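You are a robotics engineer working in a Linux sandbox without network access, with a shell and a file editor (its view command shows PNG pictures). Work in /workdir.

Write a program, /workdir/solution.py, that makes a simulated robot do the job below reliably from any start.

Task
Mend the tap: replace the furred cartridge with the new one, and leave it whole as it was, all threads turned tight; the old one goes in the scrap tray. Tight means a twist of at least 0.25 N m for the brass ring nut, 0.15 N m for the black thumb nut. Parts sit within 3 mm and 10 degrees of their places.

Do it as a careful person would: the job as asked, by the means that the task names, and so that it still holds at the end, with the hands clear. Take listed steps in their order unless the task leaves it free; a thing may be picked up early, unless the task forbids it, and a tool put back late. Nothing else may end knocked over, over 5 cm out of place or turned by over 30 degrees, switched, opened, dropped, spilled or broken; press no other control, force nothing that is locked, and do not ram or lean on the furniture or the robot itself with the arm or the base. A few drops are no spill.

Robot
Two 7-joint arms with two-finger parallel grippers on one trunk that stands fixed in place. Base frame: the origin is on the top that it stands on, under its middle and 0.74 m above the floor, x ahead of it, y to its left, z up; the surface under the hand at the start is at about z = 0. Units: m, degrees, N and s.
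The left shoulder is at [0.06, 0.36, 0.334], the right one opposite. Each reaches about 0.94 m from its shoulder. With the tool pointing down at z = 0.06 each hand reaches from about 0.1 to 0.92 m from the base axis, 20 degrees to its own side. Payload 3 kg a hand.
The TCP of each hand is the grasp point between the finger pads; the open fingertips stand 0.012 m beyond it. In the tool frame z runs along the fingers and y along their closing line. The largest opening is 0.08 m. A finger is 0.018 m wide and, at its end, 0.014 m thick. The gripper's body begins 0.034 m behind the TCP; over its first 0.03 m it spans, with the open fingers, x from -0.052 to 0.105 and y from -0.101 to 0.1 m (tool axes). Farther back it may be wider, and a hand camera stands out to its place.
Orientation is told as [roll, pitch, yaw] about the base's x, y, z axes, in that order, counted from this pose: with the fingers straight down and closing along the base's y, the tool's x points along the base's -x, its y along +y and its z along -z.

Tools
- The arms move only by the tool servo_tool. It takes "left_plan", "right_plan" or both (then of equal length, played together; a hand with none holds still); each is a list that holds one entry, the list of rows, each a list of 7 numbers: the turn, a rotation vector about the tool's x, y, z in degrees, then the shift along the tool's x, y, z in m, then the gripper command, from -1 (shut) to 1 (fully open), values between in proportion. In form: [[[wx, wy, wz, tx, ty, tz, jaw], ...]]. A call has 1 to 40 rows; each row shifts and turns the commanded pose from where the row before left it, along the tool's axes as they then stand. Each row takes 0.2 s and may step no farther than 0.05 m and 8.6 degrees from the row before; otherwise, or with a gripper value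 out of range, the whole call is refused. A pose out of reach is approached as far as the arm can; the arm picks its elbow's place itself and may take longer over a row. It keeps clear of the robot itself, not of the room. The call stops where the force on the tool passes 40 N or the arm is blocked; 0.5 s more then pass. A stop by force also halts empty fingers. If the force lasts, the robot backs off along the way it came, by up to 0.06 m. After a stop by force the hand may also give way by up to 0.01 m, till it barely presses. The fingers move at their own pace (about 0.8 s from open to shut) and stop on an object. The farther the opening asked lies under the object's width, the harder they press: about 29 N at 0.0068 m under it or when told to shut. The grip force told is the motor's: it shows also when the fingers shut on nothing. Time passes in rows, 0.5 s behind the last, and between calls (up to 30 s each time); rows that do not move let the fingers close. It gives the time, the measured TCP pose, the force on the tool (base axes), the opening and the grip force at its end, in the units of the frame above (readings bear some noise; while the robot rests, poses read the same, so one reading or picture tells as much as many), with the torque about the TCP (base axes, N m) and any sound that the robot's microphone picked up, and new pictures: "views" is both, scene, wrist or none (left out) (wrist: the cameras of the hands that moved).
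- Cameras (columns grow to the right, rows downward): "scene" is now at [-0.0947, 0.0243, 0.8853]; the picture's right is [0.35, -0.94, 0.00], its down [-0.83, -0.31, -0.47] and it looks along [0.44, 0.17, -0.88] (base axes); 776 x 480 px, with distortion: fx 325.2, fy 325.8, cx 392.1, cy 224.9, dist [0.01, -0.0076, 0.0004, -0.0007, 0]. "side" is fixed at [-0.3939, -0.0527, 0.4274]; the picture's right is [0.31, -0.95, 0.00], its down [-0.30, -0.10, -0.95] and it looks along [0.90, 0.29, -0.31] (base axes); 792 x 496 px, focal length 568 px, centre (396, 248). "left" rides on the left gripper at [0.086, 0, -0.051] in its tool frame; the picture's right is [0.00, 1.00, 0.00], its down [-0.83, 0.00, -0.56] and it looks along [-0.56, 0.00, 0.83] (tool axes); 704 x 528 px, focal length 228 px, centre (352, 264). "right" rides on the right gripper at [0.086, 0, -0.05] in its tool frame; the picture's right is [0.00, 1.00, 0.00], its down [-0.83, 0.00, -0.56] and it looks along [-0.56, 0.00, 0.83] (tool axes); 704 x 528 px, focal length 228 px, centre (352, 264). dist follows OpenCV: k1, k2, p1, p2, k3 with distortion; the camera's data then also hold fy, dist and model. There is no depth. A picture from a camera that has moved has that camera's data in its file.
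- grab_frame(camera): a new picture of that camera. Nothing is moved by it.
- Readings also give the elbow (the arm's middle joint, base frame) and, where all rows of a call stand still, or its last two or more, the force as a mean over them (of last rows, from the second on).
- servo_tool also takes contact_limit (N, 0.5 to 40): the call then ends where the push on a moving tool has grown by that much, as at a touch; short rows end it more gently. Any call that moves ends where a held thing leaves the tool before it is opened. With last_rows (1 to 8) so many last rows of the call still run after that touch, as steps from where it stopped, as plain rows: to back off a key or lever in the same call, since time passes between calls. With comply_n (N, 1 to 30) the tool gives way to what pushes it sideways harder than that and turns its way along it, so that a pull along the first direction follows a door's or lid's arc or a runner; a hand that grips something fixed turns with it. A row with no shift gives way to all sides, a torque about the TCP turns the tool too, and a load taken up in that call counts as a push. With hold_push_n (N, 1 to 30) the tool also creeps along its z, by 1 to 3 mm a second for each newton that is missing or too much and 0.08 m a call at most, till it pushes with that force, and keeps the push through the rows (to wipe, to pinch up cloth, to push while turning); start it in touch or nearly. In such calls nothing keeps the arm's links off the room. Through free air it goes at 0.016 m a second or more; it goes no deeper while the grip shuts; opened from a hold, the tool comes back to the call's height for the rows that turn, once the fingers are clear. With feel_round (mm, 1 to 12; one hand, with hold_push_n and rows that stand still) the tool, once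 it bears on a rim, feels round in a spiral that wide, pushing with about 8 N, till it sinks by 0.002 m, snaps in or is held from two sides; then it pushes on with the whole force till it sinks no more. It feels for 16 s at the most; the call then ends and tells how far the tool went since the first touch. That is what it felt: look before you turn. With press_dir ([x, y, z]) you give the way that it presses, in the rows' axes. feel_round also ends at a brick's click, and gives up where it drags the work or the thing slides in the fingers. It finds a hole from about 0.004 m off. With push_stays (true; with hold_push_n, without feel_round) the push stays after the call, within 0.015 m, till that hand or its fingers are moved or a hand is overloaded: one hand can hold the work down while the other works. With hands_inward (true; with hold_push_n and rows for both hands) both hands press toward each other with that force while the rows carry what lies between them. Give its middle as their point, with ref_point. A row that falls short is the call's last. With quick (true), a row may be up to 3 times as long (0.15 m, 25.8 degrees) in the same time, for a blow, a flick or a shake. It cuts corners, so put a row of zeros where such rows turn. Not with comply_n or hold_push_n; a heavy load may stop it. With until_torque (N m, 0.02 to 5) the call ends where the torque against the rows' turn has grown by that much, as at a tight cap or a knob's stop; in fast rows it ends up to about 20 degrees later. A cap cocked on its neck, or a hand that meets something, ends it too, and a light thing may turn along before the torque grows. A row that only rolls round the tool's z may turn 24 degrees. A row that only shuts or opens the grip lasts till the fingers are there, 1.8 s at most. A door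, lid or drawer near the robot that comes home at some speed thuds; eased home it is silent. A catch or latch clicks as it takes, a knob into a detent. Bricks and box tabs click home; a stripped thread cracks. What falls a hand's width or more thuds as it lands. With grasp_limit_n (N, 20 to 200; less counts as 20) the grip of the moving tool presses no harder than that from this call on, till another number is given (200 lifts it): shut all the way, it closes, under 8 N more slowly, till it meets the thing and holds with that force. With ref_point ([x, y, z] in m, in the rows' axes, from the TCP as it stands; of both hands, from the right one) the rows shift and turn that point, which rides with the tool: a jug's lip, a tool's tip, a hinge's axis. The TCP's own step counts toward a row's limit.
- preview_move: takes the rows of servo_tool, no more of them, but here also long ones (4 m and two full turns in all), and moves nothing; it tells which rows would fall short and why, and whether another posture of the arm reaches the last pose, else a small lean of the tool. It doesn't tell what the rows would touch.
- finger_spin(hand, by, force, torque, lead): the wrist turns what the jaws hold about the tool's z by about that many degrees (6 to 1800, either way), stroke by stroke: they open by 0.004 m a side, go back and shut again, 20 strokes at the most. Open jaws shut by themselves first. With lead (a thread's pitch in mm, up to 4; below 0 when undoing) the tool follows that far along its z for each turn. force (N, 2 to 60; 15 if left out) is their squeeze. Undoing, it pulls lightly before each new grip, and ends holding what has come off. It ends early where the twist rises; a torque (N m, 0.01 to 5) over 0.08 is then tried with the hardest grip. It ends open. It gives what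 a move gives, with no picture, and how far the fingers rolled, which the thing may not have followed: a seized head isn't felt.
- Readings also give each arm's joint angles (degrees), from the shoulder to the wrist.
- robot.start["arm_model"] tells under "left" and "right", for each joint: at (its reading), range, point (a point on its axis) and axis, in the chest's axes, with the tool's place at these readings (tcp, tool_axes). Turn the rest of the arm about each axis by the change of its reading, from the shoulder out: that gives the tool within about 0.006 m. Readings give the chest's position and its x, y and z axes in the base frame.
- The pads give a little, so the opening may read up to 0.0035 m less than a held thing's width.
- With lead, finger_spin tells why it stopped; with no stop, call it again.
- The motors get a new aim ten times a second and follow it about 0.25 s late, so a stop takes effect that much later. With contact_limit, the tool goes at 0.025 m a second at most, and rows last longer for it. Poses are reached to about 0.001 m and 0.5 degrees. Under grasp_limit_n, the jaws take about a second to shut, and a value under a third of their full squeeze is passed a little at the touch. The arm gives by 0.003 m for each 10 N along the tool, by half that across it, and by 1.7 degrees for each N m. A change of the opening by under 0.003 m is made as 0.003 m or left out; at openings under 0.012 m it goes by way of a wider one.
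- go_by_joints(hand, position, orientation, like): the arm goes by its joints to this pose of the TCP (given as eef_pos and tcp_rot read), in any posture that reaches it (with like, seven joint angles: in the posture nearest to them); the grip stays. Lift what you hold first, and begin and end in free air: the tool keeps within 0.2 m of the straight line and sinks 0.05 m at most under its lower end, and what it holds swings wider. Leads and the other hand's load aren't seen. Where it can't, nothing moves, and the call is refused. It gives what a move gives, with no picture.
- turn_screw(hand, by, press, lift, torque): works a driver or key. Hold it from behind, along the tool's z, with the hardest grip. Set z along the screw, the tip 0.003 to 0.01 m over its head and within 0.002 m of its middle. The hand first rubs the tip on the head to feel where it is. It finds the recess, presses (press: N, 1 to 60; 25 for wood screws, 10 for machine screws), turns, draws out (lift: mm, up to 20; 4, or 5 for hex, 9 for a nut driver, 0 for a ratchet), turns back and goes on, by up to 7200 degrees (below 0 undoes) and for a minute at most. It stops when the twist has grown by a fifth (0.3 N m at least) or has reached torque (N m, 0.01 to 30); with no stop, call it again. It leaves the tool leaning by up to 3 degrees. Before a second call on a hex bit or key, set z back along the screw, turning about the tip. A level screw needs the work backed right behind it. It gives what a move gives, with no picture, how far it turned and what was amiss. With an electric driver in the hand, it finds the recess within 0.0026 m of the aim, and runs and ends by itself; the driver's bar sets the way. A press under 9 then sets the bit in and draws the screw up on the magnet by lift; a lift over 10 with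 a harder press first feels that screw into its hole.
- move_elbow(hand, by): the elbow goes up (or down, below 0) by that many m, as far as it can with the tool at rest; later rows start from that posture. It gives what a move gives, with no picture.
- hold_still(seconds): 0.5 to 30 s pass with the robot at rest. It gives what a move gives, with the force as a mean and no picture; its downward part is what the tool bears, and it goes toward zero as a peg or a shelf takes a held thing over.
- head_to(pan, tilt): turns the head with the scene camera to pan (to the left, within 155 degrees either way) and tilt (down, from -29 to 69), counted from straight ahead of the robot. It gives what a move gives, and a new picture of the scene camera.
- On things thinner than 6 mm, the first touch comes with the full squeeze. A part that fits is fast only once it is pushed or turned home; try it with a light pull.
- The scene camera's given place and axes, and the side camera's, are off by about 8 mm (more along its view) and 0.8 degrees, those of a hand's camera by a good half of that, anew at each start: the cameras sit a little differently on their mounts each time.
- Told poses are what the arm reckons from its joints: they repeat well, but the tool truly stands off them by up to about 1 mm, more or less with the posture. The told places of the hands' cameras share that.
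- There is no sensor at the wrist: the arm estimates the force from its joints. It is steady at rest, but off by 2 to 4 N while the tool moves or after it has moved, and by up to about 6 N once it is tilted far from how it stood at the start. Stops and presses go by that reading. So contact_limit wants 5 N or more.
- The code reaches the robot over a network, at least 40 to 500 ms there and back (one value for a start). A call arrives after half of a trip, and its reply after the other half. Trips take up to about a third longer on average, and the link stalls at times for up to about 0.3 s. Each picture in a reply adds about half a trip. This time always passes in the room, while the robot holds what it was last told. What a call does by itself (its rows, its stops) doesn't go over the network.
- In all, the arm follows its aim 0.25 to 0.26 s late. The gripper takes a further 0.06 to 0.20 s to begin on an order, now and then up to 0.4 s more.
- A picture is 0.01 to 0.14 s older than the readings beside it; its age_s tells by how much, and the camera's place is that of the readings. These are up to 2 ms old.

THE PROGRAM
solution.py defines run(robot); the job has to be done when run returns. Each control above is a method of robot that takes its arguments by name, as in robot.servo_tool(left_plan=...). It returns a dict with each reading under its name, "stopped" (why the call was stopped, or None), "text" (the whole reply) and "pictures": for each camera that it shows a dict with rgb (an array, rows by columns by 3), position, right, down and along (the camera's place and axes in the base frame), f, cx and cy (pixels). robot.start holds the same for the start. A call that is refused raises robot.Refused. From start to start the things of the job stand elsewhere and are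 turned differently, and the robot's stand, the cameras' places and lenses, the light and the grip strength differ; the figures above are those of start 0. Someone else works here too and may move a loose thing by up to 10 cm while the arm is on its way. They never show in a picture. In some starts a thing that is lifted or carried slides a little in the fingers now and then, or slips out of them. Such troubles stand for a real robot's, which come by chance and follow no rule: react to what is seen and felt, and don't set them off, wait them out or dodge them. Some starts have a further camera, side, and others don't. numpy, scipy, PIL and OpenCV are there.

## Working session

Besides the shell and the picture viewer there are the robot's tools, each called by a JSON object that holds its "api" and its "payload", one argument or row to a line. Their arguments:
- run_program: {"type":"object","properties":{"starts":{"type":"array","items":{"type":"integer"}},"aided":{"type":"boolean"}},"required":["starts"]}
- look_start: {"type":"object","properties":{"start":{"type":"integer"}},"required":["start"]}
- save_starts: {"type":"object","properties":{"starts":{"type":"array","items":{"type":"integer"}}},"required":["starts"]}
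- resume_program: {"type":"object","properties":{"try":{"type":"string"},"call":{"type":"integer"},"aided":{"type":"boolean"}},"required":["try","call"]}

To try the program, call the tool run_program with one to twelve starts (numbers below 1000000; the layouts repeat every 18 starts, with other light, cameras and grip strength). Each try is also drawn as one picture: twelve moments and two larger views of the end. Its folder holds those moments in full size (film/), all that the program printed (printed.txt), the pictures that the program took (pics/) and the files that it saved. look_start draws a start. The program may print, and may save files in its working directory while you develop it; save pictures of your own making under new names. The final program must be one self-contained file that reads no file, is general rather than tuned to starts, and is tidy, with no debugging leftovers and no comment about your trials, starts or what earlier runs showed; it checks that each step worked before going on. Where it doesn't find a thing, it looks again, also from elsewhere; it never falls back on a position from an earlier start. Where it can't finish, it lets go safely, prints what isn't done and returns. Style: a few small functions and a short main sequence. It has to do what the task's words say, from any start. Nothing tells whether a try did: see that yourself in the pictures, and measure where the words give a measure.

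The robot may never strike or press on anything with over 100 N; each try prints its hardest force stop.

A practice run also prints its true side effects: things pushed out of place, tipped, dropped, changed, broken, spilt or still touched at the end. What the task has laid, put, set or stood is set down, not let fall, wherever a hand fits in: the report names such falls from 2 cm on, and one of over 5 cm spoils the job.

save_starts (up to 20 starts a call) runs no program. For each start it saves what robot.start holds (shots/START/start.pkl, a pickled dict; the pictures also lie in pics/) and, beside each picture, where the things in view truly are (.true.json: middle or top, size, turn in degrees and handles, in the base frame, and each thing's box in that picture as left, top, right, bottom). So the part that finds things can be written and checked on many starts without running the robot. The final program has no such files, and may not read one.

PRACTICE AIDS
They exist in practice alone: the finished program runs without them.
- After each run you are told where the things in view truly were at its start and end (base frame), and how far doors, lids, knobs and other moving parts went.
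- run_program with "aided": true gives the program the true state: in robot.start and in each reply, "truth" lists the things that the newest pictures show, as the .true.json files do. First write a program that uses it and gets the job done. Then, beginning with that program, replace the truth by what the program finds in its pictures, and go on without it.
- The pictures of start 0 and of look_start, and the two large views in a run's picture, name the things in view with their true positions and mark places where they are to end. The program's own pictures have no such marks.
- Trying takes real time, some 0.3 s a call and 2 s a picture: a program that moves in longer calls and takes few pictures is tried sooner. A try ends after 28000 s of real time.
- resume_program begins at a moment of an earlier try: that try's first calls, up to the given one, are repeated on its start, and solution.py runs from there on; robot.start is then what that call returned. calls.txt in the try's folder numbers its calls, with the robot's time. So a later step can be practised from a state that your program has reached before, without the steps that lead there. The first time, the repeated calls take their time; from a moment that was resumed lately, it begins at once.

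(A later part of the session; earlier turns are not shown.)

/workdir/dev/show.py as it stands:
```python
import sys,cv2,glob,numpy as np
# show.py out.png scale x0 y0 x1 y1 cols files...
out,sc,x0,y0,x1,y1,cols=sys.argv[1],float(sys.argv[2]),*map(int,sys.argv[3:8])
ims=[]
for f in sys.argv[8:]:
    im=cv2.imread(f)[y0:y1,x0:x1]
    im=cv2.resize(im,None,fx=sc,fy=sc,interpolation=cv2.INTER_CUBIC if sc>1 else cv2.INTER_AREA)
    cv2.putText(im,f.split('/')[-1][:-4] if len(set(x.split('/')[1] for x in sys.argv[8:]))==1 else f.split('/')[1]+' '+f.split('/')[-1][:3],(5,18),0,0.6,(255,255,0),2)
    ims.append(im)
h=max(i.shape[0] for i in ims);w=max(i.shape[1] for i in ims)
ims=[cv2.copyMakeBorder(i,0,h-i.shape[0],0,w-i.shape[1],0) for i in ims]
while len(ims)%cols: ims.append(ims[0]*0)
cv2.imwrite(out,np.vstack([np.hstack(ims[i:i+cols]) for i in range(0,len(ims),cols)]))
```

View /workdir/start0/pics/000_scene.png

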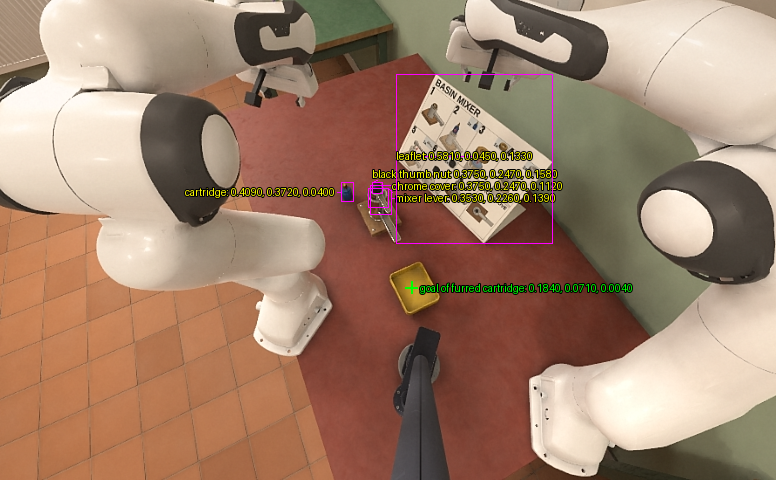

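```bash
cd /workdir; for s in 1 5 7; do echo == $s; cut -c1-210 runs/013_start$s/printed.txt | grep -v '^more\|^less' | sed -e 's/wall [0-9]* //' | head -42; done
```

```text
== 1
off t 83.2 p [ -1.    0.4 166.8] yaw 125.5 F [-0.6  0.4 -2. ] Tz 0.04 gap 0.0375 | [  0.   0. 161.] 124.0 0  ['fingers rolled: -980.0']
off t 101.0 p [ -1.3   1.1 171.9] yaw 125.5 F [-0.4  2.4 -0.4] Tz 0.05 gap 0.0234 | [ -1.   1. 167.] -56.0 0 it has come off its thread and is still  ['fingers rolled: -180.0']
try [0, 0] t 111.1 p [-1.000e+00  1.000e-01  1.692e+02] yaw 45.3 F [-2.6  2.9  0.2] Tz -0.01 gap 0.0231 | [  0.   0. 164.] -135.0 0 stopped in row 9 (le []
try [0.001, 0] t 119.7 p [  0.8  -1.1 171.7] yaw 44.8 F [-0.5  1.3  0.8] Tz 0.08 gap 0.0231 | [  2.  -1. 166.] -136.0 1 stopped in row 6 (le []
try [0, 0.0015] t 126.2 p [ -0.5   1.3 170.3] yaw 44.8 F [-2.1  0.6 -0.3] Tz 0.14 gap 0.0231 | [  0.   1. 164.] -136.0 0 stopped in row 7 (le []
try [-0.002, 0] t 134.8 p [ -1.6  -0.5 170.4] yaw 44.8 F [-1.3  2.1 -0.1] Tz 0.26 gap 0.0231 | [ -1.  -1. 164.] -136.0 0 stopped in row 7 (le []
try [0, -0.003] t 143.1 p [-1.000e-01 -2.900e+00  1.719e+02] yaw 45.1 F [-1.1  1.2  1. ] Tz 0.11 gap 0.0231 | [  1.  -3. 166.] -136.0 0 stopped in row 6 (le []
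try [0.004, 0] t 151.6 p [  4.3   0.  171.7] yaw 44.8 F [-0.3  1.4 -1.3] Tz 0.07 gap 0.0231 | [  5.   0. 166.] -136.0 0 stopped in row 6 (le []
lever [0, 0] 0 0 t 180.0 p [ -0.6   0.4 158.2] yaw 45.1 F [-0.5  1.9 -0.7] Tz 0.08 gap 0.0375 | [-21. -21. 153.] -135.0 3 stopped in row 11 (left hand): the force []
   feel t 184.1 p [ -1.3   0.8 142.8] yaw 45.1 F [-0.6  0.5  1.1] Tz 0.19 gap 0.0375 | [-22. -21. 138.] -135.0 3 stopped in row 4 (left hand): it sank an []
stopped in row 4 (left hand): it sank and bears again, or is held from two sides; the commanded pose is now the measured one
lever [0.001, 0] 0 0 t 194.0 p [  1.1   0.8 158.9] yaw 45.3 F [-0.9  1.2 -2. ] Tz -0.09 gap 0.0375 | [-20. -21. 155.] -135.0 2 stopped in row 11 (left hand): the force []
   feel t 199.0 p [ -0.9   1.  142.7] yaw 44.8 F [-1.8  1.3  1.5] Tz 0.22 gap 0.0375 | [-22. -21. 139.] -135.0 2 stopped in row 4 (left hand): it sank an []
stopped in row 4 (left hand): it sank and bears again, or is held from two sides; the commanded pose is now the measured one
lever [0, 0.0015] 0 0 t 206.3 p [ -0.7   1.3 158. ] yaw 45.1 F [-1.1  0.8 -2.5] Tz 0.02 gap 0.0375 | [-22. -21. 154.] -135.0 2 stopped in row 11 (left hand): the force []
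   feel t 209.9 p [ -0.9   0.8 142.8] yaw 45.1 F [-1.3  0.8 -1. ] Tz 0.07 gap 0.0375 | [-22. -21. 139.] -135.0 2 stopped in row 4 (left hand): it sank an []
stopped in row 4 (left hand): it sank and bears again, or is held from two sides; the commanded pose is now the measured one
lever [-0.002, 0] 0 0 t 220.7 p [ -1.2   0.2 150.6] yaw 45.1 F [-0.2  2.3 -1.9] Tz 0.06 gap 0.0375 | [-22. -22. 146.] -135.0 2 stopped in row 15 (left hand): the force []
   feel t 226.1 p [ -1.    1.  142.7] yaw 44.6 F [-1.6  1.1 -0.7] Tz 0.08 gap 0.0375 | [-22. -21. 139.] -136.0 2 stopped in row 4 (left hand): it sank an []
stopped in row 4 (left hand): it sank and bears again, or is held from two sides; the commanded pose is now the measured one
lever [0, 0] 3 0 t 235.8 p [  0.4   0.  158.6] yaw 47.9 F [-1.7  3.7 -1.3] Tz 0.17 gap 0.0375 | [-19. -23. 155.] -132.0 1 stopped in row 10 (left hand): the force []
   feel t 241.0 p [ -1.1   1.  142.4] yaw 47.8 F [-2.   0.1  0.7] Tz 0.17 gap 0.0375 | [-21. -22. 139.] -132.0 1 stopped in row 4 (left hand): it sank an []
stopped in row 4 (left hand): it sank and bears again, or is held from two sides; the commanded pose is now the measured one
lever [0, 0] -6 0 t 247.2 p [-1.000e-01  0.000e+00  1.581e+02] yaw 39.1 F [-1.5  0.8 -0.8] Tz 0.1 gap 0.0375 | [-23. -19. 154.] -141.0 2 stopped in row 11 (left hand): the force []
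   feel t 254.9 p [ -1.    0.8 142.4] yaw 41.1 F [-1.3  1.8 -0.8] Tz 0.17 gap 0.0375 | [-23. -20. 140.] -139.0 0 stopped in row 4 (left hand): it sank an []
stopped in row 4 (left hand): it sank and bears again, or is held from two sides; the commanded pose is now the measured one
lever [0, 0] 10 0 t 265.1 p [ -0.7   0.4 157.8] yaw 55.1 F [-2.1  2.2  1. ] Tz 0.19 gap 0.0375 | [-17. -25. 155.] -125.0 1 stopped in row 11 (left hand): the force []
   feel t 270.0 p [ -1.1   2.2 157.8] yaw 53.2 F [-0.5 -0.9  0.5] Tz 0.17 gap 0.0375 | [-19. -23. 155.] -127.0 1 stopped in row 4 (left hand): it sank an []
stopped in row 4 (left hand): it sank and bears again, or is held from two sides; the commanded pose is now the measured one
lever [0, 0] 0 3 t 276.7 p [-1.000e-01  4.000e-01  1.581e+02] yaw 44.8 F [-0.7  0.5 -0.8] Tz 0.02 gap 0.0375 | [-21. -22. 156.] -135.0 3 stopped in row 11 (left hand): the force []
   feel t 280.6 p [ -0.2   0.9 142.3] yaw 45.2 F [0.  0.1 0.2] Tz 0.18 gap 0.0375 | [-21. -21. 141.] -135.0 2 stopped in row 4 (left hand): it sank an []
stopped in row 4 (left hand): it sank and bears again, or is held from two sides; the commanded pose is now the measured one
lever [0, 0] 0 -6 t 290.6 p [ -0.2  -0.2 158.1] yaw 45.2 F [-3.1  2.1 -1.5] Tz 0.16 gap 0.0375 | [-21. -22. 152.] -135.0 7 stopped in row 11 (left hand): the force []
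   feel t 294.2 p [-1.400e+00  1.000e-01  1.524e+02] yaw 45.1 F [-1.6  0.3  0.4] Tz 0.14 gap 0.0375 | [-22. -22. 146.] -135.0 7 stopped in row 4 (left hand): it sank an []
stopped in row 4 (left hand): it sank and bears again, or is held from two sides; the commanded pose is now the measured one
lever [0, -0.003] 0 0 t 302.0 p [ -0.4  -2.8 169. ] yaw 45.1 F [-2.2  1.4 -0.6] Tz 0.11 gap 0.0375 | [-21. -25. 166.] -135.0 1 stopped in row 6 (left hand): the force  []
   feel t 305.6 p [ -0.9  -0.6 157.5] yaw 45.1 F [-1.4  0.8 -2. ] Tz 0.08 gap 0.0375 | [-22. -23. 154.] -135.0 1 stopped in row 4 (left hand): it sank an []
stopped in row 4 (left hand): it sank and bears again, or is held from two sides; the commanded pose is now the measured one
lever [0, 0] 0 0 t 312.4 p [-6.000e-01 -1.000e-01  1.578e+02] yaw 44.8 F [-1.   1.3 -2.1] Tz 0.1 gap 0.0375 | [-22. -22. 154.] -135.0 1 stopped in row 11 (left hand): the force []
   feel t 320.0 p [ -1.1   1.3 142. ] yaw 44.7 F [-0.3 -0.6 -2. ] Tz 0.12 gap 0.0375 | [-22. -21. 139.] -135.0 1 stopped in row 4 (left hand): it sank an []
stopped in row 4 (left hand): it sank and bears again, or is held from two sides; the commanded pose is now the measured one
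lever on t 330.0 p [ -0.2   0.5 157.3] yaw 44.8 F [-2.4  0.4 -1. ] Tz 0.09 gap 0.0375 | [-21. -21. 155.] -135.0 1 stopped in row 11 (l []
== 5
off t 84.6 p [ -0.4  -0.3 167.4] yaw 125.8 F [-1.4 -0.8  0.4] Tz -0.05 gap 0.0367 | [  0.   0. 161.] 121.0 0  ['fingers rolled: -980.0']
off t 102.5 p [  0.5  -1.  172.5] yaw 125.8 F [ 0.4  0.8 -0.3] Tz -0.02 gap 0.0235 | [  0.   0. 167.] -59.0 1 it has come off its thread and is still  ['fingers rolled: -180.0']
try [0, 0] t 112.7 p [  0.4  -0.2 170.3] yaw 44.7 F [-1.1  0.3  1.6] Tz -0.04 gap 0.0235 | [  0.   1. 164.] -140.0 0 stopped in row 7 (le []
try [0.001, 0] t 120.5 p [  1.9   0.4 171.5] yaw 45.2 F [-1.   0.6  0.9] Tz -0.09 gap 0.0235 | [  2.   2. 165.] -139.0 0 stopped in row 6 (le []
try [0, 0.0015] t 128.6 p [  0.3   0.7 170.6] yaw 45.2 F [-2.1  0.8  0.5] Tz 0.02 gap 0.0235 | [  0.   2. 165.] -139.0 1 stopped in row 8 (le []
try [-0.002, 0] t 136.7 p [ -0.7  -0.9 169.5] yaw 44.7 F [ 0.7 -0.4  0.2] Tz -0.15 gap 0.0235 | [ -1.   1. 164.] -139.0 0 stopped in row 8 (le []
try [0, -0.003] t 144.7 p [  0.3  -3.4 171.8] yaw 44.7 F [-0.5 -0.2  0.6] Tz 0.01 gap 0.0235 | [  1.  -2. 166.] -139.0 0 stopped in row 6 (le []
try [0.004, 0] t 149.8 p [ 4.200e+00 -1.000e-01  1.716e+02] yaw 45.2 F [-1.3 -0.2  1.8] Tz -0.04 gap 0.0235 | [  5.   2. 165.] -138.0 0 stopped in row 6 (le []
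lever [0, 0] 0 0 t 176.2 p [  0.2  -0.4 158.1] yaw 44.9 F [-1.4 -0.6 -0.3] Tz -0.13 gap 0.0375 | [-22. -21. 153.] -135.0 3 stopped in row 11 (left hand): the force []
   feel t 183.1 p [  0.   -0.3 142.6] yaw 44.3 F [-2.6  0.2  2. ] Tz -0.03 gap 0.0375 | [-22. -21. 138.] -136.0 2 stopped in row 4 (left hand): it sank an []
stopped in row 4 (left hand): it sank and bears again, or is held from two sides; the commanded pose is now the measured one
lever [0.001, 0] 0 0 t 192.6 p [  1.2  -0.5 158. ] yaw 44.8 F [-1.1  0.7 -0.1] Tz 0.01 gap 0.0375 | [-21. -21. 154.] -135.0 2 stopped in row 11 (left hand): the force []
   feel t 197.8 p [  0.3  -0.8 142.5] yaw 44.8 F [-1.5  0.8  2.4] Tz 0.01 gap 0.0375 | [-22. -21. 139.] -135.0 2 stopped in row 4 (left hand): it sank an []
stopped in row 4 (left hand): it sank and bears again, or is held from two sides; the commanded pose is now the measured one
lever [0, 0.0015] 0 0 t 203.4 p [  0.5   1.  158.6] yaw 45.3 F [-2.7  0.   1.5] Tz -0.12 gap 0.0375 | [-21. -20. 155.] -135.0 2 stopped in row 10 (left hand): the force []
   feel t 207.6 p [  0.   -0.3 142.2] yaw 45.2 F [-1.6  0.7  1.8] Tz -0.07 gap 0.0375 | [-22. -21. 139.] -135.0 2 stopped in row 4 (left hand): it sank an []
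stopped in row 4 (left hand): it sank and bears again, or is held from two sides; the commanded pose is now the measured one
lever [-0.002, 0] 0 0 t 215.4 p [ -1.   -0.8 157. ] yaw 45.3 F [ 2.6 -2.8 -1. ] Tz 0.06 gap 0.0375 | [-23. -21. 153.] -135.0 2 stopped in row 12 (left hand): the force []
   feel t 219.7 p [ -0.2  -0.6 142.4] yaw 44.6 F [-2.   0.9  1.6] Tz 0.0 gap 0.0375 | [-22. -21. 138.] -135.0 2 stopped in row 4 (left hand): it sank an []
stopped in row 4 (left hand): it sank and bears again, or is held from two sides; the commanded pose is now the measured one
lever [0, 0] 3 0 t 229.1 p [  0.3  -0.2 157.5] yaw 48.1 F [-1.5  0.7  0.3] Tz -0.03 gap 0.0375 | [-20. -22. 154.] -132.0 2 stopped in row 11 (left hand): the force []
   feel t 236.4 p [  0.2   0.  141.9] yaw 46.5 F [-2.  -0.7  0.6] Tz -0.11 gap 0.0375 | [-21. -21. 139.] -134.0 1 stopped in row 4 (left hand): it sank an []
stopped in row 4 (left hand): it sank and bears again, or is held from two sides; the commanded pose is now the measured one
lever [0, 0] -6 0 t 245.2 p [ 2.000e-01 -1.000e-01  1.572e+02] yaw 39.3 F [-2.1  0.1  1.7] Tz -0.02 gap 0.0375 | [-24. -19. 154.] -141.0 2 stopped in row 12 (left hand): the force []
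   feel t 249.3 p [ -1.   -1.5 155.9] yaw 40.3 F [ 1.  -0.9  0.1] Tz -0.05 gap 0.0375 | [-24. -20. 149.] -139.0 8 stopped in row 4 (left hand): it sank an []
stopped in row 4 (left hand): it sank and bears again, or is held from two sides; the commanded pose is now the measured one
lever [0, 0] 10 0 t 258.6 p [  0.2  -0.3 158.9] yaw 55.2 F [-3.   0.2  0.7] Tz -0.01 gap 0.0375 | [-18. -24. 153.] -125.0 7 stopped in row 11 (left hand): the force []
   feel t 264.1 p [ -1.3  -1.7 156.2] yaw 54.6 F [-2.2 -1.7 -0.4] Tz -0.01 gap 0.0375 | [-19. -25. 150.] -125.0 8 stopped in row 4 (left hand): it sank an []
stopped in row 4 (left hand): it sank and bears again, or is held from two sides; the commanded pose is now the measured one
lever [0, 0] 0 3 t 272.0 p [-1.000e-01 -7.000e-01  1.519e+02] yaw 44.7 F [-3.  -0.6  0.3] Tz 0.03 gap 0.0375 | [-22. -21. 147.] -135.0 5 stopped in row 14 (left hand): the force []
   feel t 277.3 p [  0.   -0.5 141.8] yaw 45.1 F [-1.9  1.   1.5] Tz -0.03 gap 0.0375 | [-22. -21. 138.] -135.0 3 stopped in row 4 (left hand): it sank an []
stopped in row 4 (left hand): it sank and bears again, or is held from two sides; the commanded pose is now the measured one
lever [0, 0] 0 -6 t 285.8 p [-1.000e-01 -3.000e-01  1.693e+02] yaw 45.2 F [-4.5 -1.1  0.3] Tz -0.14 gap 0.0375 | [-21. -20. 161.] -135.0 13 stopped in row 6 (left hand): the force  []
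   feel t 289.3 p [ -1.4  -1.5 157.4] yaw 45.7 F [-2.4  0.7 -1.2] Tz -0.12 gap 0.0375 | [-23. -22. 149.] -134.0 11 stopped in row 4 (left hand): it sank an []
stopped in row 4 (left hand): it sank and bears again, or is held from two sides; the commanded pose is now the measured one
lever [0, -0.003] 0 0 t 298.4 p [ -0.5  -2.6 157.8] yaw 44.6 F [-3.5  0.  -0.1] Tz -0.07 gap 0.0375 | [-22. -23. 153.] -135.0 6 stopped in row 11 (left hand): the force []
   feel t 302.0 p [-1.000e-01 -1.000e+00  1.515e+02] yaw 44.6 F [-1.9  1.2  1.8] Tz -0.09 gap 0.0375 | [-22. -21. 147.] -135.0 6 stopped in row 4 (left hand): it sank an []
stopped in row 4 (left hand): it sank and bears again, or is held from two sides; the commanded pose is now the measured one
lever [0, 0] 0 0 t 307.6 p [ -0.6  -0.4 157.1] yaw 45.1 F [-3.  -0.4 -1.3] Tz -0.04 gap 0.0375 | [-22. -21. 152.] -135.0 6 stopped in row 12 (left hand): the force []
   feel t 312.9 p [  0.3  -1.1 141.6] yaw 44.7 F [-2.6  0.6  1.2] Tz 0.03 gap 0.0375 | [-22. -21. 138.] -135.0 3 stopped in row 4 (left hand): it sank an []
stopped in row 4 (left hand): it sank and bears again, or is held from two sides; the commanded pose is now the measured one
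lever on t 318.6 p [  0.3  -0.4 156.8] yaw 45.1 F [-2.7  0.1  1.2] Tz -0.01 gap 0.0375 | [-22. -21. 153.] -135.0 4 stopped in row 11 (l []
== 7
off t 81.6 p [ -0.3   0.3 168.3] yaw 125.3 F [ 0.1 -0.3 -1.2] Tz -0.11 gap 0.0364 | [  0.   0. 161.] 124.0 0  ['fingers rolled: -980.0']
off t 99.2 p [ -0.2   0.6 173.7] yaw 125.3 F [ 0.  -1.1 -1. ] Tz -0.1 gap 0.0235 | [  0.   1. 167.] -56.0 0 it has come off its thread and is still  ['fingers rolled: -180.0']
try [0, 0] t 106.1 p [1.000e-01 6.000e-01 1.684e+02] yaw 44.6 F [ 0.5 -0.5  0.5] Tz -0.07 gap 0.0231 | [  0.   0. 161.] -136.0 0 stopped in row 8 (le []
try [0.001, 0] t 112.8 p [  1.2  -0.8 172.3] yaw 45.1 F [-0.6  1.2  0.4] Tz -0.05 gap 0.0231 | [  1.  -1. 165.] -136.0 0 stopped in row 7 (le []
try [0, 0.0015] t 119.4 p [1.000e-01 1.300e+00 1.713e+02] yaw 45.1 F [-0.4 -1.2  2.1] Tz -0.11 gap 0.0231 | [  0.   1. 164.] -136.0 1 stopped in row 7 (le []
try [-0.002, 0] t 123.0 p [ -1.3  -0.4 171.8] yaw 45.1 F [ 0.3 -1.1 -0.2] Tz 0.0 gap 0.0231 | [ -1.   0. 165.] -136.0 1 stopped in row 7 (le []
try [0, -0.003] t 128.8 p [  0.2  -3.5 172.5] yaw 44.8 F [ 0.6 -0.2  0.5] Tz -0.06 gap 0.0231 | [  0.  -4. 165.] -136.0 1 stopped in row 7 (le []
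try [0.004, 0] t 134.6 p [  4.4  -0.7 172.7] yaw 44.9 F [ 0.5 -0.4  0.5] Tz 0.03 gap 0.0231 | [  4.  -1. 166.] -136.0 1 stopped in row 6 (le []
lever [0, 0] 0 0 t 160.2 p [ 6.000e-01 -1.000e-01  1.584e+02] yaw 44.7 F [-0.7 -1.  -0.9] Tz -0.04 gap 0.0374 | [-21. -22. 154.] -135.0 3 stopped in row 11 (left hand): the force []
   feel t 167.6 p [1.000e-01 5.000e-01 1.424e+02] yaw 44.5 F [0.8 0.  0.7] Tz 0.03 gap 0.0374 | [-22. -21. 138.] -135.0 3 stopped in row 4 (left hand): it sank an []
stopped in row 4 (left hand): it sank and bears again, or is held from two sides; the commanded pose is now the measured one
lever [0.001, 0] 0 0 t 174.2 p [  0.9   0.3 157.9] yaw 45.0 F [-0.4 -0.5  0.8] Tz -0.12 gap 0.0374 | [-21. -22. 154.] -135.0 2 stopped in row 11 (left hand): the force []
   feel t 178.5 p [  0.4   0.4 142.5] yaw 45.0 F [-0.4  0.5  1.9] Tz -0.02 gap 0.0374 | [-22. -21. 138.] -135.0 2 stopped in row 4 (left hand): it sank an []
stopped in row 4 (left hand): it sank and bears again, or is held from two sides; the commanded pose is now the measured one
lever [0, 0.0015] 0 0 t 186.8 p [ -0.2   0.9 157.9] yaw 45.1 F [ 0.1  0.4 -0.7] Tz -0.08 gap 0.0374 | [-22. -21. 154.] -135.0 3 stopped in row 12 (left hand): the force []
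   feel t 193.3 p [  0.3   0.4 142.4] yaw 44.5 F [-0.7  0.9  0.2] Tz -0.05 gap 0.0374 | [-22. -21. 138.] -135.0 3 stopped in row 4 (left hand): it sank an []
stopped in row 4 (left hand): it sank and bears again, or is held from two sides; the commanded pose is now the measured one
lever [-0.002, 0] 0 0 t 199.2 p [ -1.2   0.3 157.4] yaw 45.0 F [ 1.4 -1.3 -0.5] Tz -0.02 gap 0.0374 | [-23. -22. 153.] -135.0 3 stopped in row 12 (left hand): the force []
   feel t 203.7 p [-1.000e-01  9.000e-01  1.426e+02] yaw 45.0 F [ 1.6 -0.4 -0.4] Tz -0.05 gap 0.0374 | [-22. -21. 138.] -135.0 3 stopped in row 4 (left hand): it sank an []
stopped in row 4 (left hand): it sank and bears again, or is held from two sides; the commanded pose is now the measured one
lever [0, 0] 3 0 t 212.6 p [  0.2   0.3 149.3] yaw 47.7 F [ 2.9 -0.5 -2.8] Tz -0.04 gap 0.0374 | [-21. -22. 145.] -132.0 3 stopped in row 15 (left hand): the force []
   feel t 216.2 p [-1.000e-01  6.000e-01  1.424e+02] yaw 46.4 F [ 0.6 -0.1  0.2] Tz -0.04 gap 0.0374 | [-21. -22. 138.] -134.0 2 stopped in row 4 (left hand): it sank an []
stopped in row 4 (left hand): it sank and bears again, or is held from two sides; the commanded pose is now the measured one
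lever [0, 0] -6 0 t 221.5 p [-1.000e-01  3.000e-01  1.567e+02] yaw 39.0 F [ 0.5 -0.6  0.2] Tz 0.04 gap 0.0374 | [-24. -19. 153.] -141.0 2 stopped in row 12 (left hand): the force []
   feel t 227.4 p [  0.    0.8 142.4] yaw 41.8 F [ 0.8 -0.6  0.6] Tz 0.06 gap 0.0374 | [-23. -20. 139.] -138.0 1 stopped in row 4 (left hand): it sank an []
stopped in row 4 (left hand): it sank and bears again, or is held from two sides; the commanded pose is now the measured one
lever [0, 0] 10 0 t 233.6 p [-2.000e-01  1.000e-01  1.575e+02] yaw 55.2 F [ 0.  -0.2  0.4] Tz -0.03 gap 0.0374 | [-18. -25. 154.] -125.0 2 stopped in row 11 (left hand): the force []
   feel t 237.7 p [ -1.    0.6 157.6] yaw 54.6 F [ 1.2 -1.  -0.4] Tz -0.09 gap 0.0374 | [-19. -25. 154.] -125.0 3 stopped in row 4 (left hand): it sank an []
stopped in row 4 (left hand): it sank and bears again, or is held from two sides; the commanded pose is now the measured one
lever [0, 0] 0 3 t 247.2 p [  0.7   0.5 142.2] yaw 44.7 F [ 1.6 -0.5  1.1] Tz -0.1 gap 0.0374 | [-21. -21. 140.] -135.0 0 stopped in row 18 (left hand): the force []
lever [0, 0] 0 -6 t 255.5 p [1.000e-01 0.000e+00 1.587e+02] yaw 45.2 F [-1.4 -0.8 -0.9] Tz -0.07 gap 0.0374 | [-21. -22. 151.] -135.0 8 stopped in row 11 (left hand): the force []
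   feel t 258.5 p [ -0.8  -0.5 152.9] yaw 44.6 F [-0.2 -1.3  1.6] Tz 0.03 gap 0.0374 | [-22. -22. 145.] -135.0 9 stopped in row 4 (left hand): it sank an []
stopped in row 4 (left hand): it sank and bears again, or is held from two sides; the commanded pose is now the measured one
lever [0, -0.003] 0 0 t 265.5 p [ -0.2  -3.  168.5] yaw 45.1 F [-0.2 -0.9  0.4] Tz -0.01 gap 0.0374 | [-22. -25. 164.] -135.0 3 stopped in row 6 (left hand): the force  []
   feel t 268.6 p [ -0.5  -0.7 157.1] yaw 45.1 F [-0.6  0.4 -0.1] Tz 0.04 gap 0.0374 | [-22. -23. 153.] -135.0 3 stopped in row 4 (left hand): it sank an []
stopped in row 4 (left hand): it sank and bears again, or is held from two sides; the commanded pose is now the measured one
lever [0, 0] 0 0 t 277.9 p [ -0.2   0.8 142.3] yaw 45.0 F [-0.5 -0.2  1.8] Tz -0.06 gap 0.0374 | [-22. -21. 138.] -135.0 3 stopped in row 18 (left hand): the force []
lever on t 284.8 p [4.000e-01 1.000e-01 1.578e+02] yaw 44.8 F [ 0.5 -1.9 -2.1] Tz -0.14 gap 0.0374 | [-22. -22. 154.] -135.0 3 stopped in row 12 (l []
knob on t 306.8 p [1.000e-01 5.000e-01 1.681e+02] yaw 45.1 F [ 0.4  0.3 -0.1] Tz -0.09 gap 0.0231 | [  0.   0. 161.] -136.0 0 stopped in row 8 (le []
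tight t 387.3 p [1.000e-01 3.000e-01 1.642e+02] yaw -35.4 F [ 0.7  0.2 -1.5] Tz -0.1 gap 0.037 | [  0.   0. 158.] -142.0 0 the twist at the wrist rose to the torqu ['fingers rolled: 1075.0']
regrip t 388.4 p [  0.2   0.3 164.2] yaw -35.4 F [ 1.  -0.2 -1.5] Tz -0.1 gap 0.0239 | [  0.   0. 158.] -142.0 0  []
tight 0.4 t 432.8 p [ -1.7   1.4 164.9] yaw 136.4 F [-0.1 -0.6 -0.5] Tz -0.16 gap 0.0372 | [  0.   0. 158.] -145.0 0  ['fingers rolled: 200.0']
```

```bash
cd /workdir; python3 dev/show.py /tmp/a.png 0.62 0 0 776 480 3 $(for i in 0 1 2 3 4 5 6 7 8; do echo shots/$i/pics/000_scene.png; done); ls shots/0/pics; python3 - <<'E'
import json,pickle
for s in range(18):
    st=pickle.load(open(f'/workdir/shots/{s}/start.pkl','rb'))
    T={}
    for c in ('scene','side','left','right'):
        try:
            for t in json.load(open(f'/workdir/shots/{s}/pics/000_{c}.true.json')): T[t['name']]=t
        except Exception as e: pass
    print(s,' | '.join(f"{n[:9]} {t['centre'][:2]} {t['yaw']}" for n,t in T.items() if n in('leaflet','cartridge','black thumb nut','scrap tray')),st['left_eef_pos'],st['right_eef_pos'],st['head pan, tilt'])
E
```

```text
000_left.json
000_left.png
000_left.true.json
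000_right.json
000_right.png
000_right.true.json
000_scene.json
000_scene.png
000_scene.true.json
000_side.json
000_side.png
000_side.true.json
0  [0.4374, 0.5098, 0.3342] [0.5768, 0.0426, 0.3974] [20.4, 61.7]
1  [0.4148, 0.4303, 0.3565] [0.5634, 0.0287, 0.3767] [21.2, 63.5]
2  [0.4307, 0.468, 0.4299] [0.4837, 0.0359, 0.4233] [7.8, 65.1]
3  [0.481, -0.0611, 0.3496] [0.3793, -0.5308, 0.4144] [-22.5, 56.9]
4  [0.3694, 0.4093, 0.415] [0.5658, 0.0985, 0.3288] [2.6, 57.6]
5  [0.3641, 0.468, 0.4287] [0.5511, 0.099, 0.3344] [14.1, 65.0]
6  [0.5509, -0.1051, 0.3835] [0.3784, -0.5617, 0.3561] [-32.2, 63.0]
7  [0.3598, 0.5088, 0.4352] [0.5938, 0.0751, 0.3301] [30.0, 64.0]
8  [0.4783, -0.085, 0.4311] [0.4089, -0.4791, 0.3877] [-34.9, 61.8]
9  [0.4627, 0.4867, 0.359] [0.4812, 0.0633, 0.367] [5.3, 66.6]
10  [0.4801, -0.0691, 0.4097] [0.404, -0.4351, 0.401] [-28.7, 59.2]
11  [0.38, 0.4105, 0.4039] [0.4852, 0.0103, 0.3838] [12.9, 64.2]
12  [0.4389, 0.5086, 0.327] [0.4803, 0.0673, 0.3927] [41.1, 58.3]
13  [0.4843, -0.026, 0.3691] [0.4493, -0.5158, 0.387] [-27.1, 63.4]
14  [0.4563, 0.4915, 0.3918] [0.5459, 0.0847, 0.4002] [30.2, 63.9]
15  [0.513, -0.0289, 0.4259] [0.3473, -0.4576, 0.3484] [-32.4, 63.7]
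16  [0.3542, 0.5392, 0.4351] [0.4781, 0.0804, 0.4026] [24.3, 62.4]
17  [0.3533, 0.4892, 0.4292] [0.4771, 0.0874, 0.4031] [27.4, 63.8]
```

```bash
cd /workdir; head -c 1500 shots/0/pics/000_scene.true.json; echo; cat shots/0/pics/000_left.json; python3 - <<'E'
import json,pickle
for s in range(18):
    T={}
    for c in ('scene','side','left','right'):
        d=json.load(open(f'/workdir/shots/{s}/pics/000_{c}.true.json'))
        if isinstance(d,dict): d=[v for v in d.values() if isinstance(v,list)][0]
        for t in d: T[t['name']]=t
    print(s,' | '.join(f"{n[:9]} {T[n]['centre'][:2]} {T[n]['yaw']}" for n in('black thumb nut','cartridge','leaflet','scrap tray') if n in T))
st=pickle.load(open(f'/workdir/shots/0/start.pkl','rb'))
print(st['arm_model'])
E
```

```text
{"time_s": 0.0, "things": [{"name": "cartridge", "centre": [0.409, 0.372, 0.04], "size": [0.035, 0.038, 0.079], "yaw": 160.0, "tilt": 0, "foot_top_z": [0.0, 0.079], "box": [341, 182, 353, 201]}, {"name": "mixer lever", "centre": [0.353, 0.226, 0.139], "size": [0.099, 0.038, 0.021], "yaw": -135.0, "tilt": 0, "foot_top_z": [0.129, 0.15], "box": [370, 185, 391, 214]}, {"name": "chrome cover", "centre": [0.375, 0.247, 0.112], "size": [0.055, 0.055, 0.028], "yaw": -135.0, "tilt": 0, "foot_top_z": [0.098, 0.126], "box": [368, 188, 388, 207]}, {"name": "black thumb nut", "centre": [0.375, 0.247, 0.158], "size": [0.025, 0.025, 0.017], "yaw": -135.0, "tilt": 0, "foot_top_z": [0.15, 0.167], "box": [372, 182, 382, 193]}, {"name": "mixer scrap", "top": [0.184, 0.071, 0.004], "size": [0.114, 0.094], "yaw": -135.0}, {"name": "leaflet", "centre": [0.581, 0.045, 0.133], "size": [0.42, 0.193, 0.265], "yaw": -122.0, "tilt": 0, "foot_top_z": [0.0, 0.265], "box": [396, 74, 552, 243]}]}
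{"position": [0.351, 0.5103, 0.384], "right": [-0.0009, 1.0, 0.0003], "down": [0.8262, 0.0006, 0.5634], "along": [0.5634, 0.0007, -0.8262], "f": 228.1, "cx": 352.0, "cy": 264.0, "age_s": 0.032}0 black thu [0.375, 0.247] -135.0 | cartridge [0.409, 0.372] 160.0 | leaflet [0.581, 0.045] -122.0
1 black thu [0.375, 0.247] -135.0 | cartridge [0.425, 0.401] 69.0 | leaflet [0.588, 0.072] -152.0
2 black thu [0.375, 0.247] -135.0 | cartridge [0.474, 0.271] 94.0 | leaflet [0.607, -0.009] -132.0
3 black thu [0.318, -0.191] -45.0 | cartridge [0.423, -0.129] -19.0 | leaflet [0.632, -0.051] -52.0 | scrap tra [0.495, -0.382] -45.0
4 black thu [0.375, 0.247] -135.0 | cartridge [0.353, 0.143] 32.0 | leaflet [0.616, 0.125] -128.0
5 black thu [0.375, 0.247] -135.0 | cartridge [0.202, 0.253] -47.0 | leaflet [0.637, 0.13] -148.0
6 black thu [0.318, -0.191] -45.0 | cartridge [0.166, -0.071] 124.0 | leaflet [0.582, -0.022] -26.0 | scrap tra [0.495, -0.382] -45.0
7 black thu [0.375, 0.247] -135.0 | cartridge [0.304, 0.49] 7.0 | leaflet [0.558, 0.044] -153.0
8 black thu [0.318, -0.191] -45.0 | cartridge [0.265, -0.092] 12.0 | leaflet [0.581, -0.022] -30.0 | scrap tra [0.495, -0.382] -45.0
9 black thu [0.375, 0.247] -135.0 | cartridge [0.47, 0.339] 40.0 | leaflet [0.494, -0.022] -128.0
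10 black thu [0.318, -0.191] -45.0 | cartridge [0.22, -0.266] -53.0 | leaflet [0.592, -0.084] -27.0 | scrap tra [0.495, -0.382] -45.0
11 black thu [0.375, 0.247] -135.0 | cartridge [0.511, 0.407] 29.0 | leaflet [0.606, 0.057] -140.0
12 black thu [0.375, 0.247] -135.0 | cartridge [0.433, 0.15] -156.0 | leaflet [0.676, 0.07] -136.0
13 black thu [0.318, -0.191] -45.0 | cartridge [0.084, -0.163] 69.0 | leaflet [0.566, -0.01] -61.0 | scrap tra [0.495, -0.382] -45.0
14 black thu [0.375, 0.247] -135.0 | cartridge [0.447, 0.387] -95.0 | leaflet [0.581, 0.06] -123.0
15 black thu [0.318, -0.191] -45.0 | cartridge [0.15, -0.081] 14.0 | leaflet [0.625, -0.032] -35.0 | scrap tra [0.495, -0.382] -45.0
16 black thu [0.339, 0.212] -135.0 | cartridge [0.341, 0.376] 54.0 | leaflet [0.539, 0.08] -148.0
17 black thu [0.339, 0.212] -135.0 | cartridge [0.559, 0.327] 173.0 | leaflet [0.592, -0.053] -134.0
{'left': {'at': [-21.06, -24.83, -0.58, 143.86, -0.24, 60.92, -21.42], 'range': [[-164.0, 164.0], [-99.0, 99.0], [-164.0, 164.0], [6.0, 174.0], [-164.0, 164.0], [-33.0, 179.0], [-209.0, 119.0]], 'point': [[0.06, 0.36, 0.0], [0.06, 0.36, 0.0], [-0.0639, 0.3123, 0.2868], [0.0057, 0.34, 0.3215], [0.3553, 0.4778, 0.2073], [0.3553, 0.4778, 0.2073], [0.4374, 0.51, 0.1004]], 'axis': [[0.0, 0.0, -1.0], [-0.3593, 0.9332, 0.0], [0.392, 0.1509, -0.9075], [-0.3679, 0.9299, -0.0043], [-0.8139, -0.3197, 0.4852], [-0.366, 0.9306, -0.0006], [-0.0011, 0.0002, 1.0]], 'slides': [False, False, False, False, False, False, False], 'tcp': [0.4375, 0.5099, 0.0004], 'tool_axes': [[-1.0, -0.0008, -0.0011], [-0.0008, 1.0, -0.0002], [0.0011, -0.0002, -1.0]]}, 'right': {'at': [35.52, 17.71, 2.87, 85.22, -0.88, 77.17, 38.47], 'range': [[-164.0, 164.0], [-99.0, 99.0], [-164.0, 164.0], [6.0, 174.0], [-164.0, 164.0], [-33.0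, 179.0], [-209.0, 119.0]], 'point': [[0.06, -0.36, 0.0], [0.06, -0.36, 0.0], [0.1382, -0.3042, 0.3011], [0.1997, -0.2552, 0.276], [0.508, -0.0119, 0.2707], [0.508, -0.0119, 0.2707], [0.5768, 0.0427, 0.1636]], 'axis': [[0.0, 0.0, 1.0], [-0.5811, 0.8139, 0.0], [0.2475, 0.1767, 0.9526], [-0.6191, 0.7851, 0.0152], [0.7633, 0.6062, -0.2233], [-0.6219, 0.7831, 0.0003], [-0.0012, -0.0006, -1.0]], 'slides': [False, False, False, False, False, False, False], 'tcp': [0.5767, 0.0427, 0.0636], 'tool_axes': [[-1.0, 0.0003, 0.0012], [0.0003, 1.0, -0.0006], [-0.0012, -0.0006, -1.0]]}}
```

View /tmp/a.png

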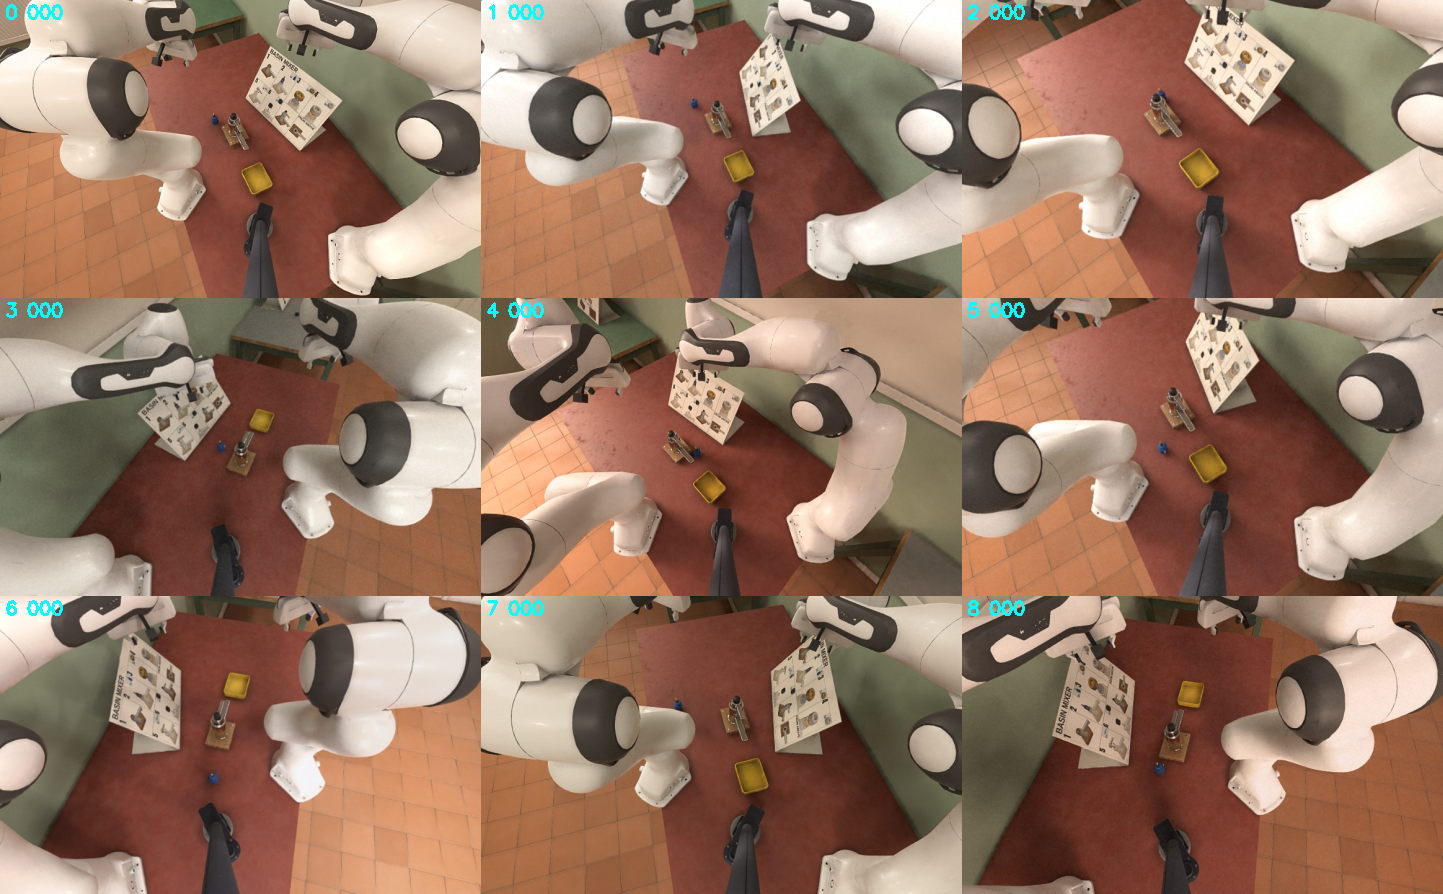

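```bash
cd /workdir; for r in 002 003 004 005 006 007 008 009 010 011; do echo $r $(ls runs/${r}_start0/pics | grep 'left.png' | cut -c1-3 | tr '\n' ' '); done; python3 dev/show.py /tmp/a.png 0.7 0 0 704 528 3 $(ls runs/004_start0/pics/*left.png | tail -9)
```

```text
002 000 002 004 007 009 013 015
003 000 007 009 012 015 018 021
004 023 028 031 033 039 042 045 047 050 053 055 057 063 066 068
005 077 082 086 090 093 096 099 101 108 113
006 118 126 134 138 141
007 147 159 161 163 167 181 184 186
008 179
009 186 188 207 209 212 227 229
010 177 186 188 190 192 194 196 201 207 209 211 213 215 217 222 230 232 234 237 239 241 246 254 256 258 260 262 264
011 178 191 194 198 202 206 225 227 230 239 241
```

View /tmp/a.png

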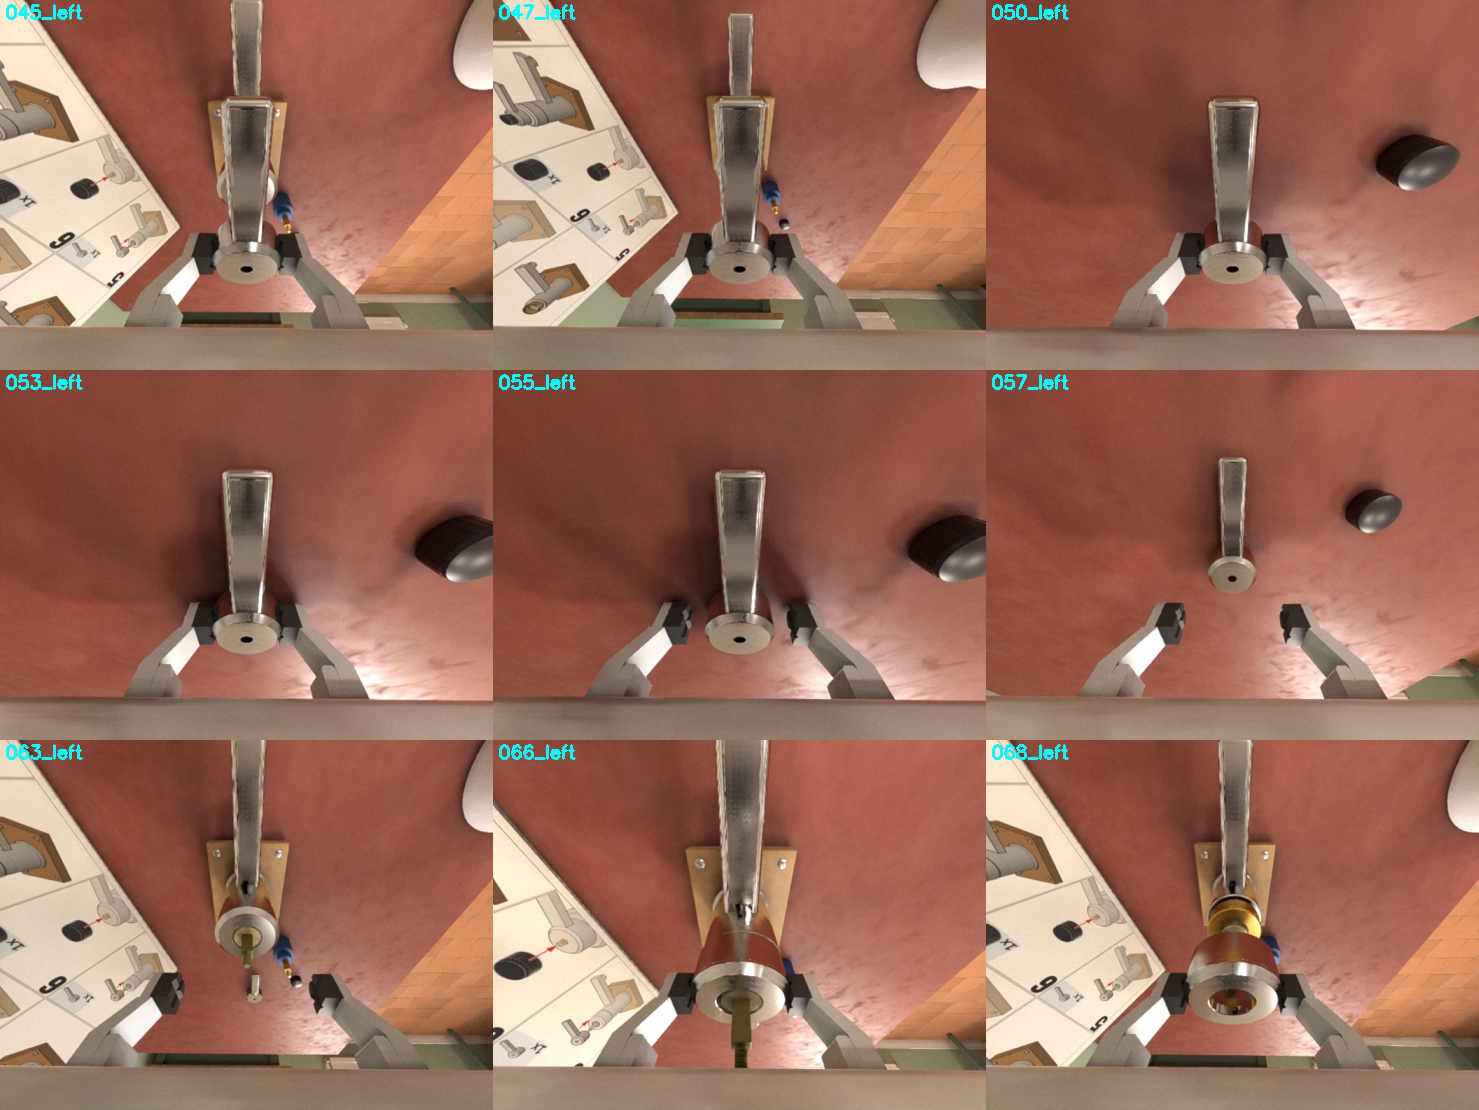

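```bash
cd /workdir; python3 dev/show.py /tmp/a.png 0.75 100 60 604 480 4 runs/002_start0/pics/{002,004,007,009}_left.png runs/005_start0/pics/{077,082,086,093,096,101,108,113}_left.png runs/006_start0/pics/{118,126,134,141}_left.png runs/007_start0/pics/{147,159,163,181}_left.png
```

```text
(no output)
```

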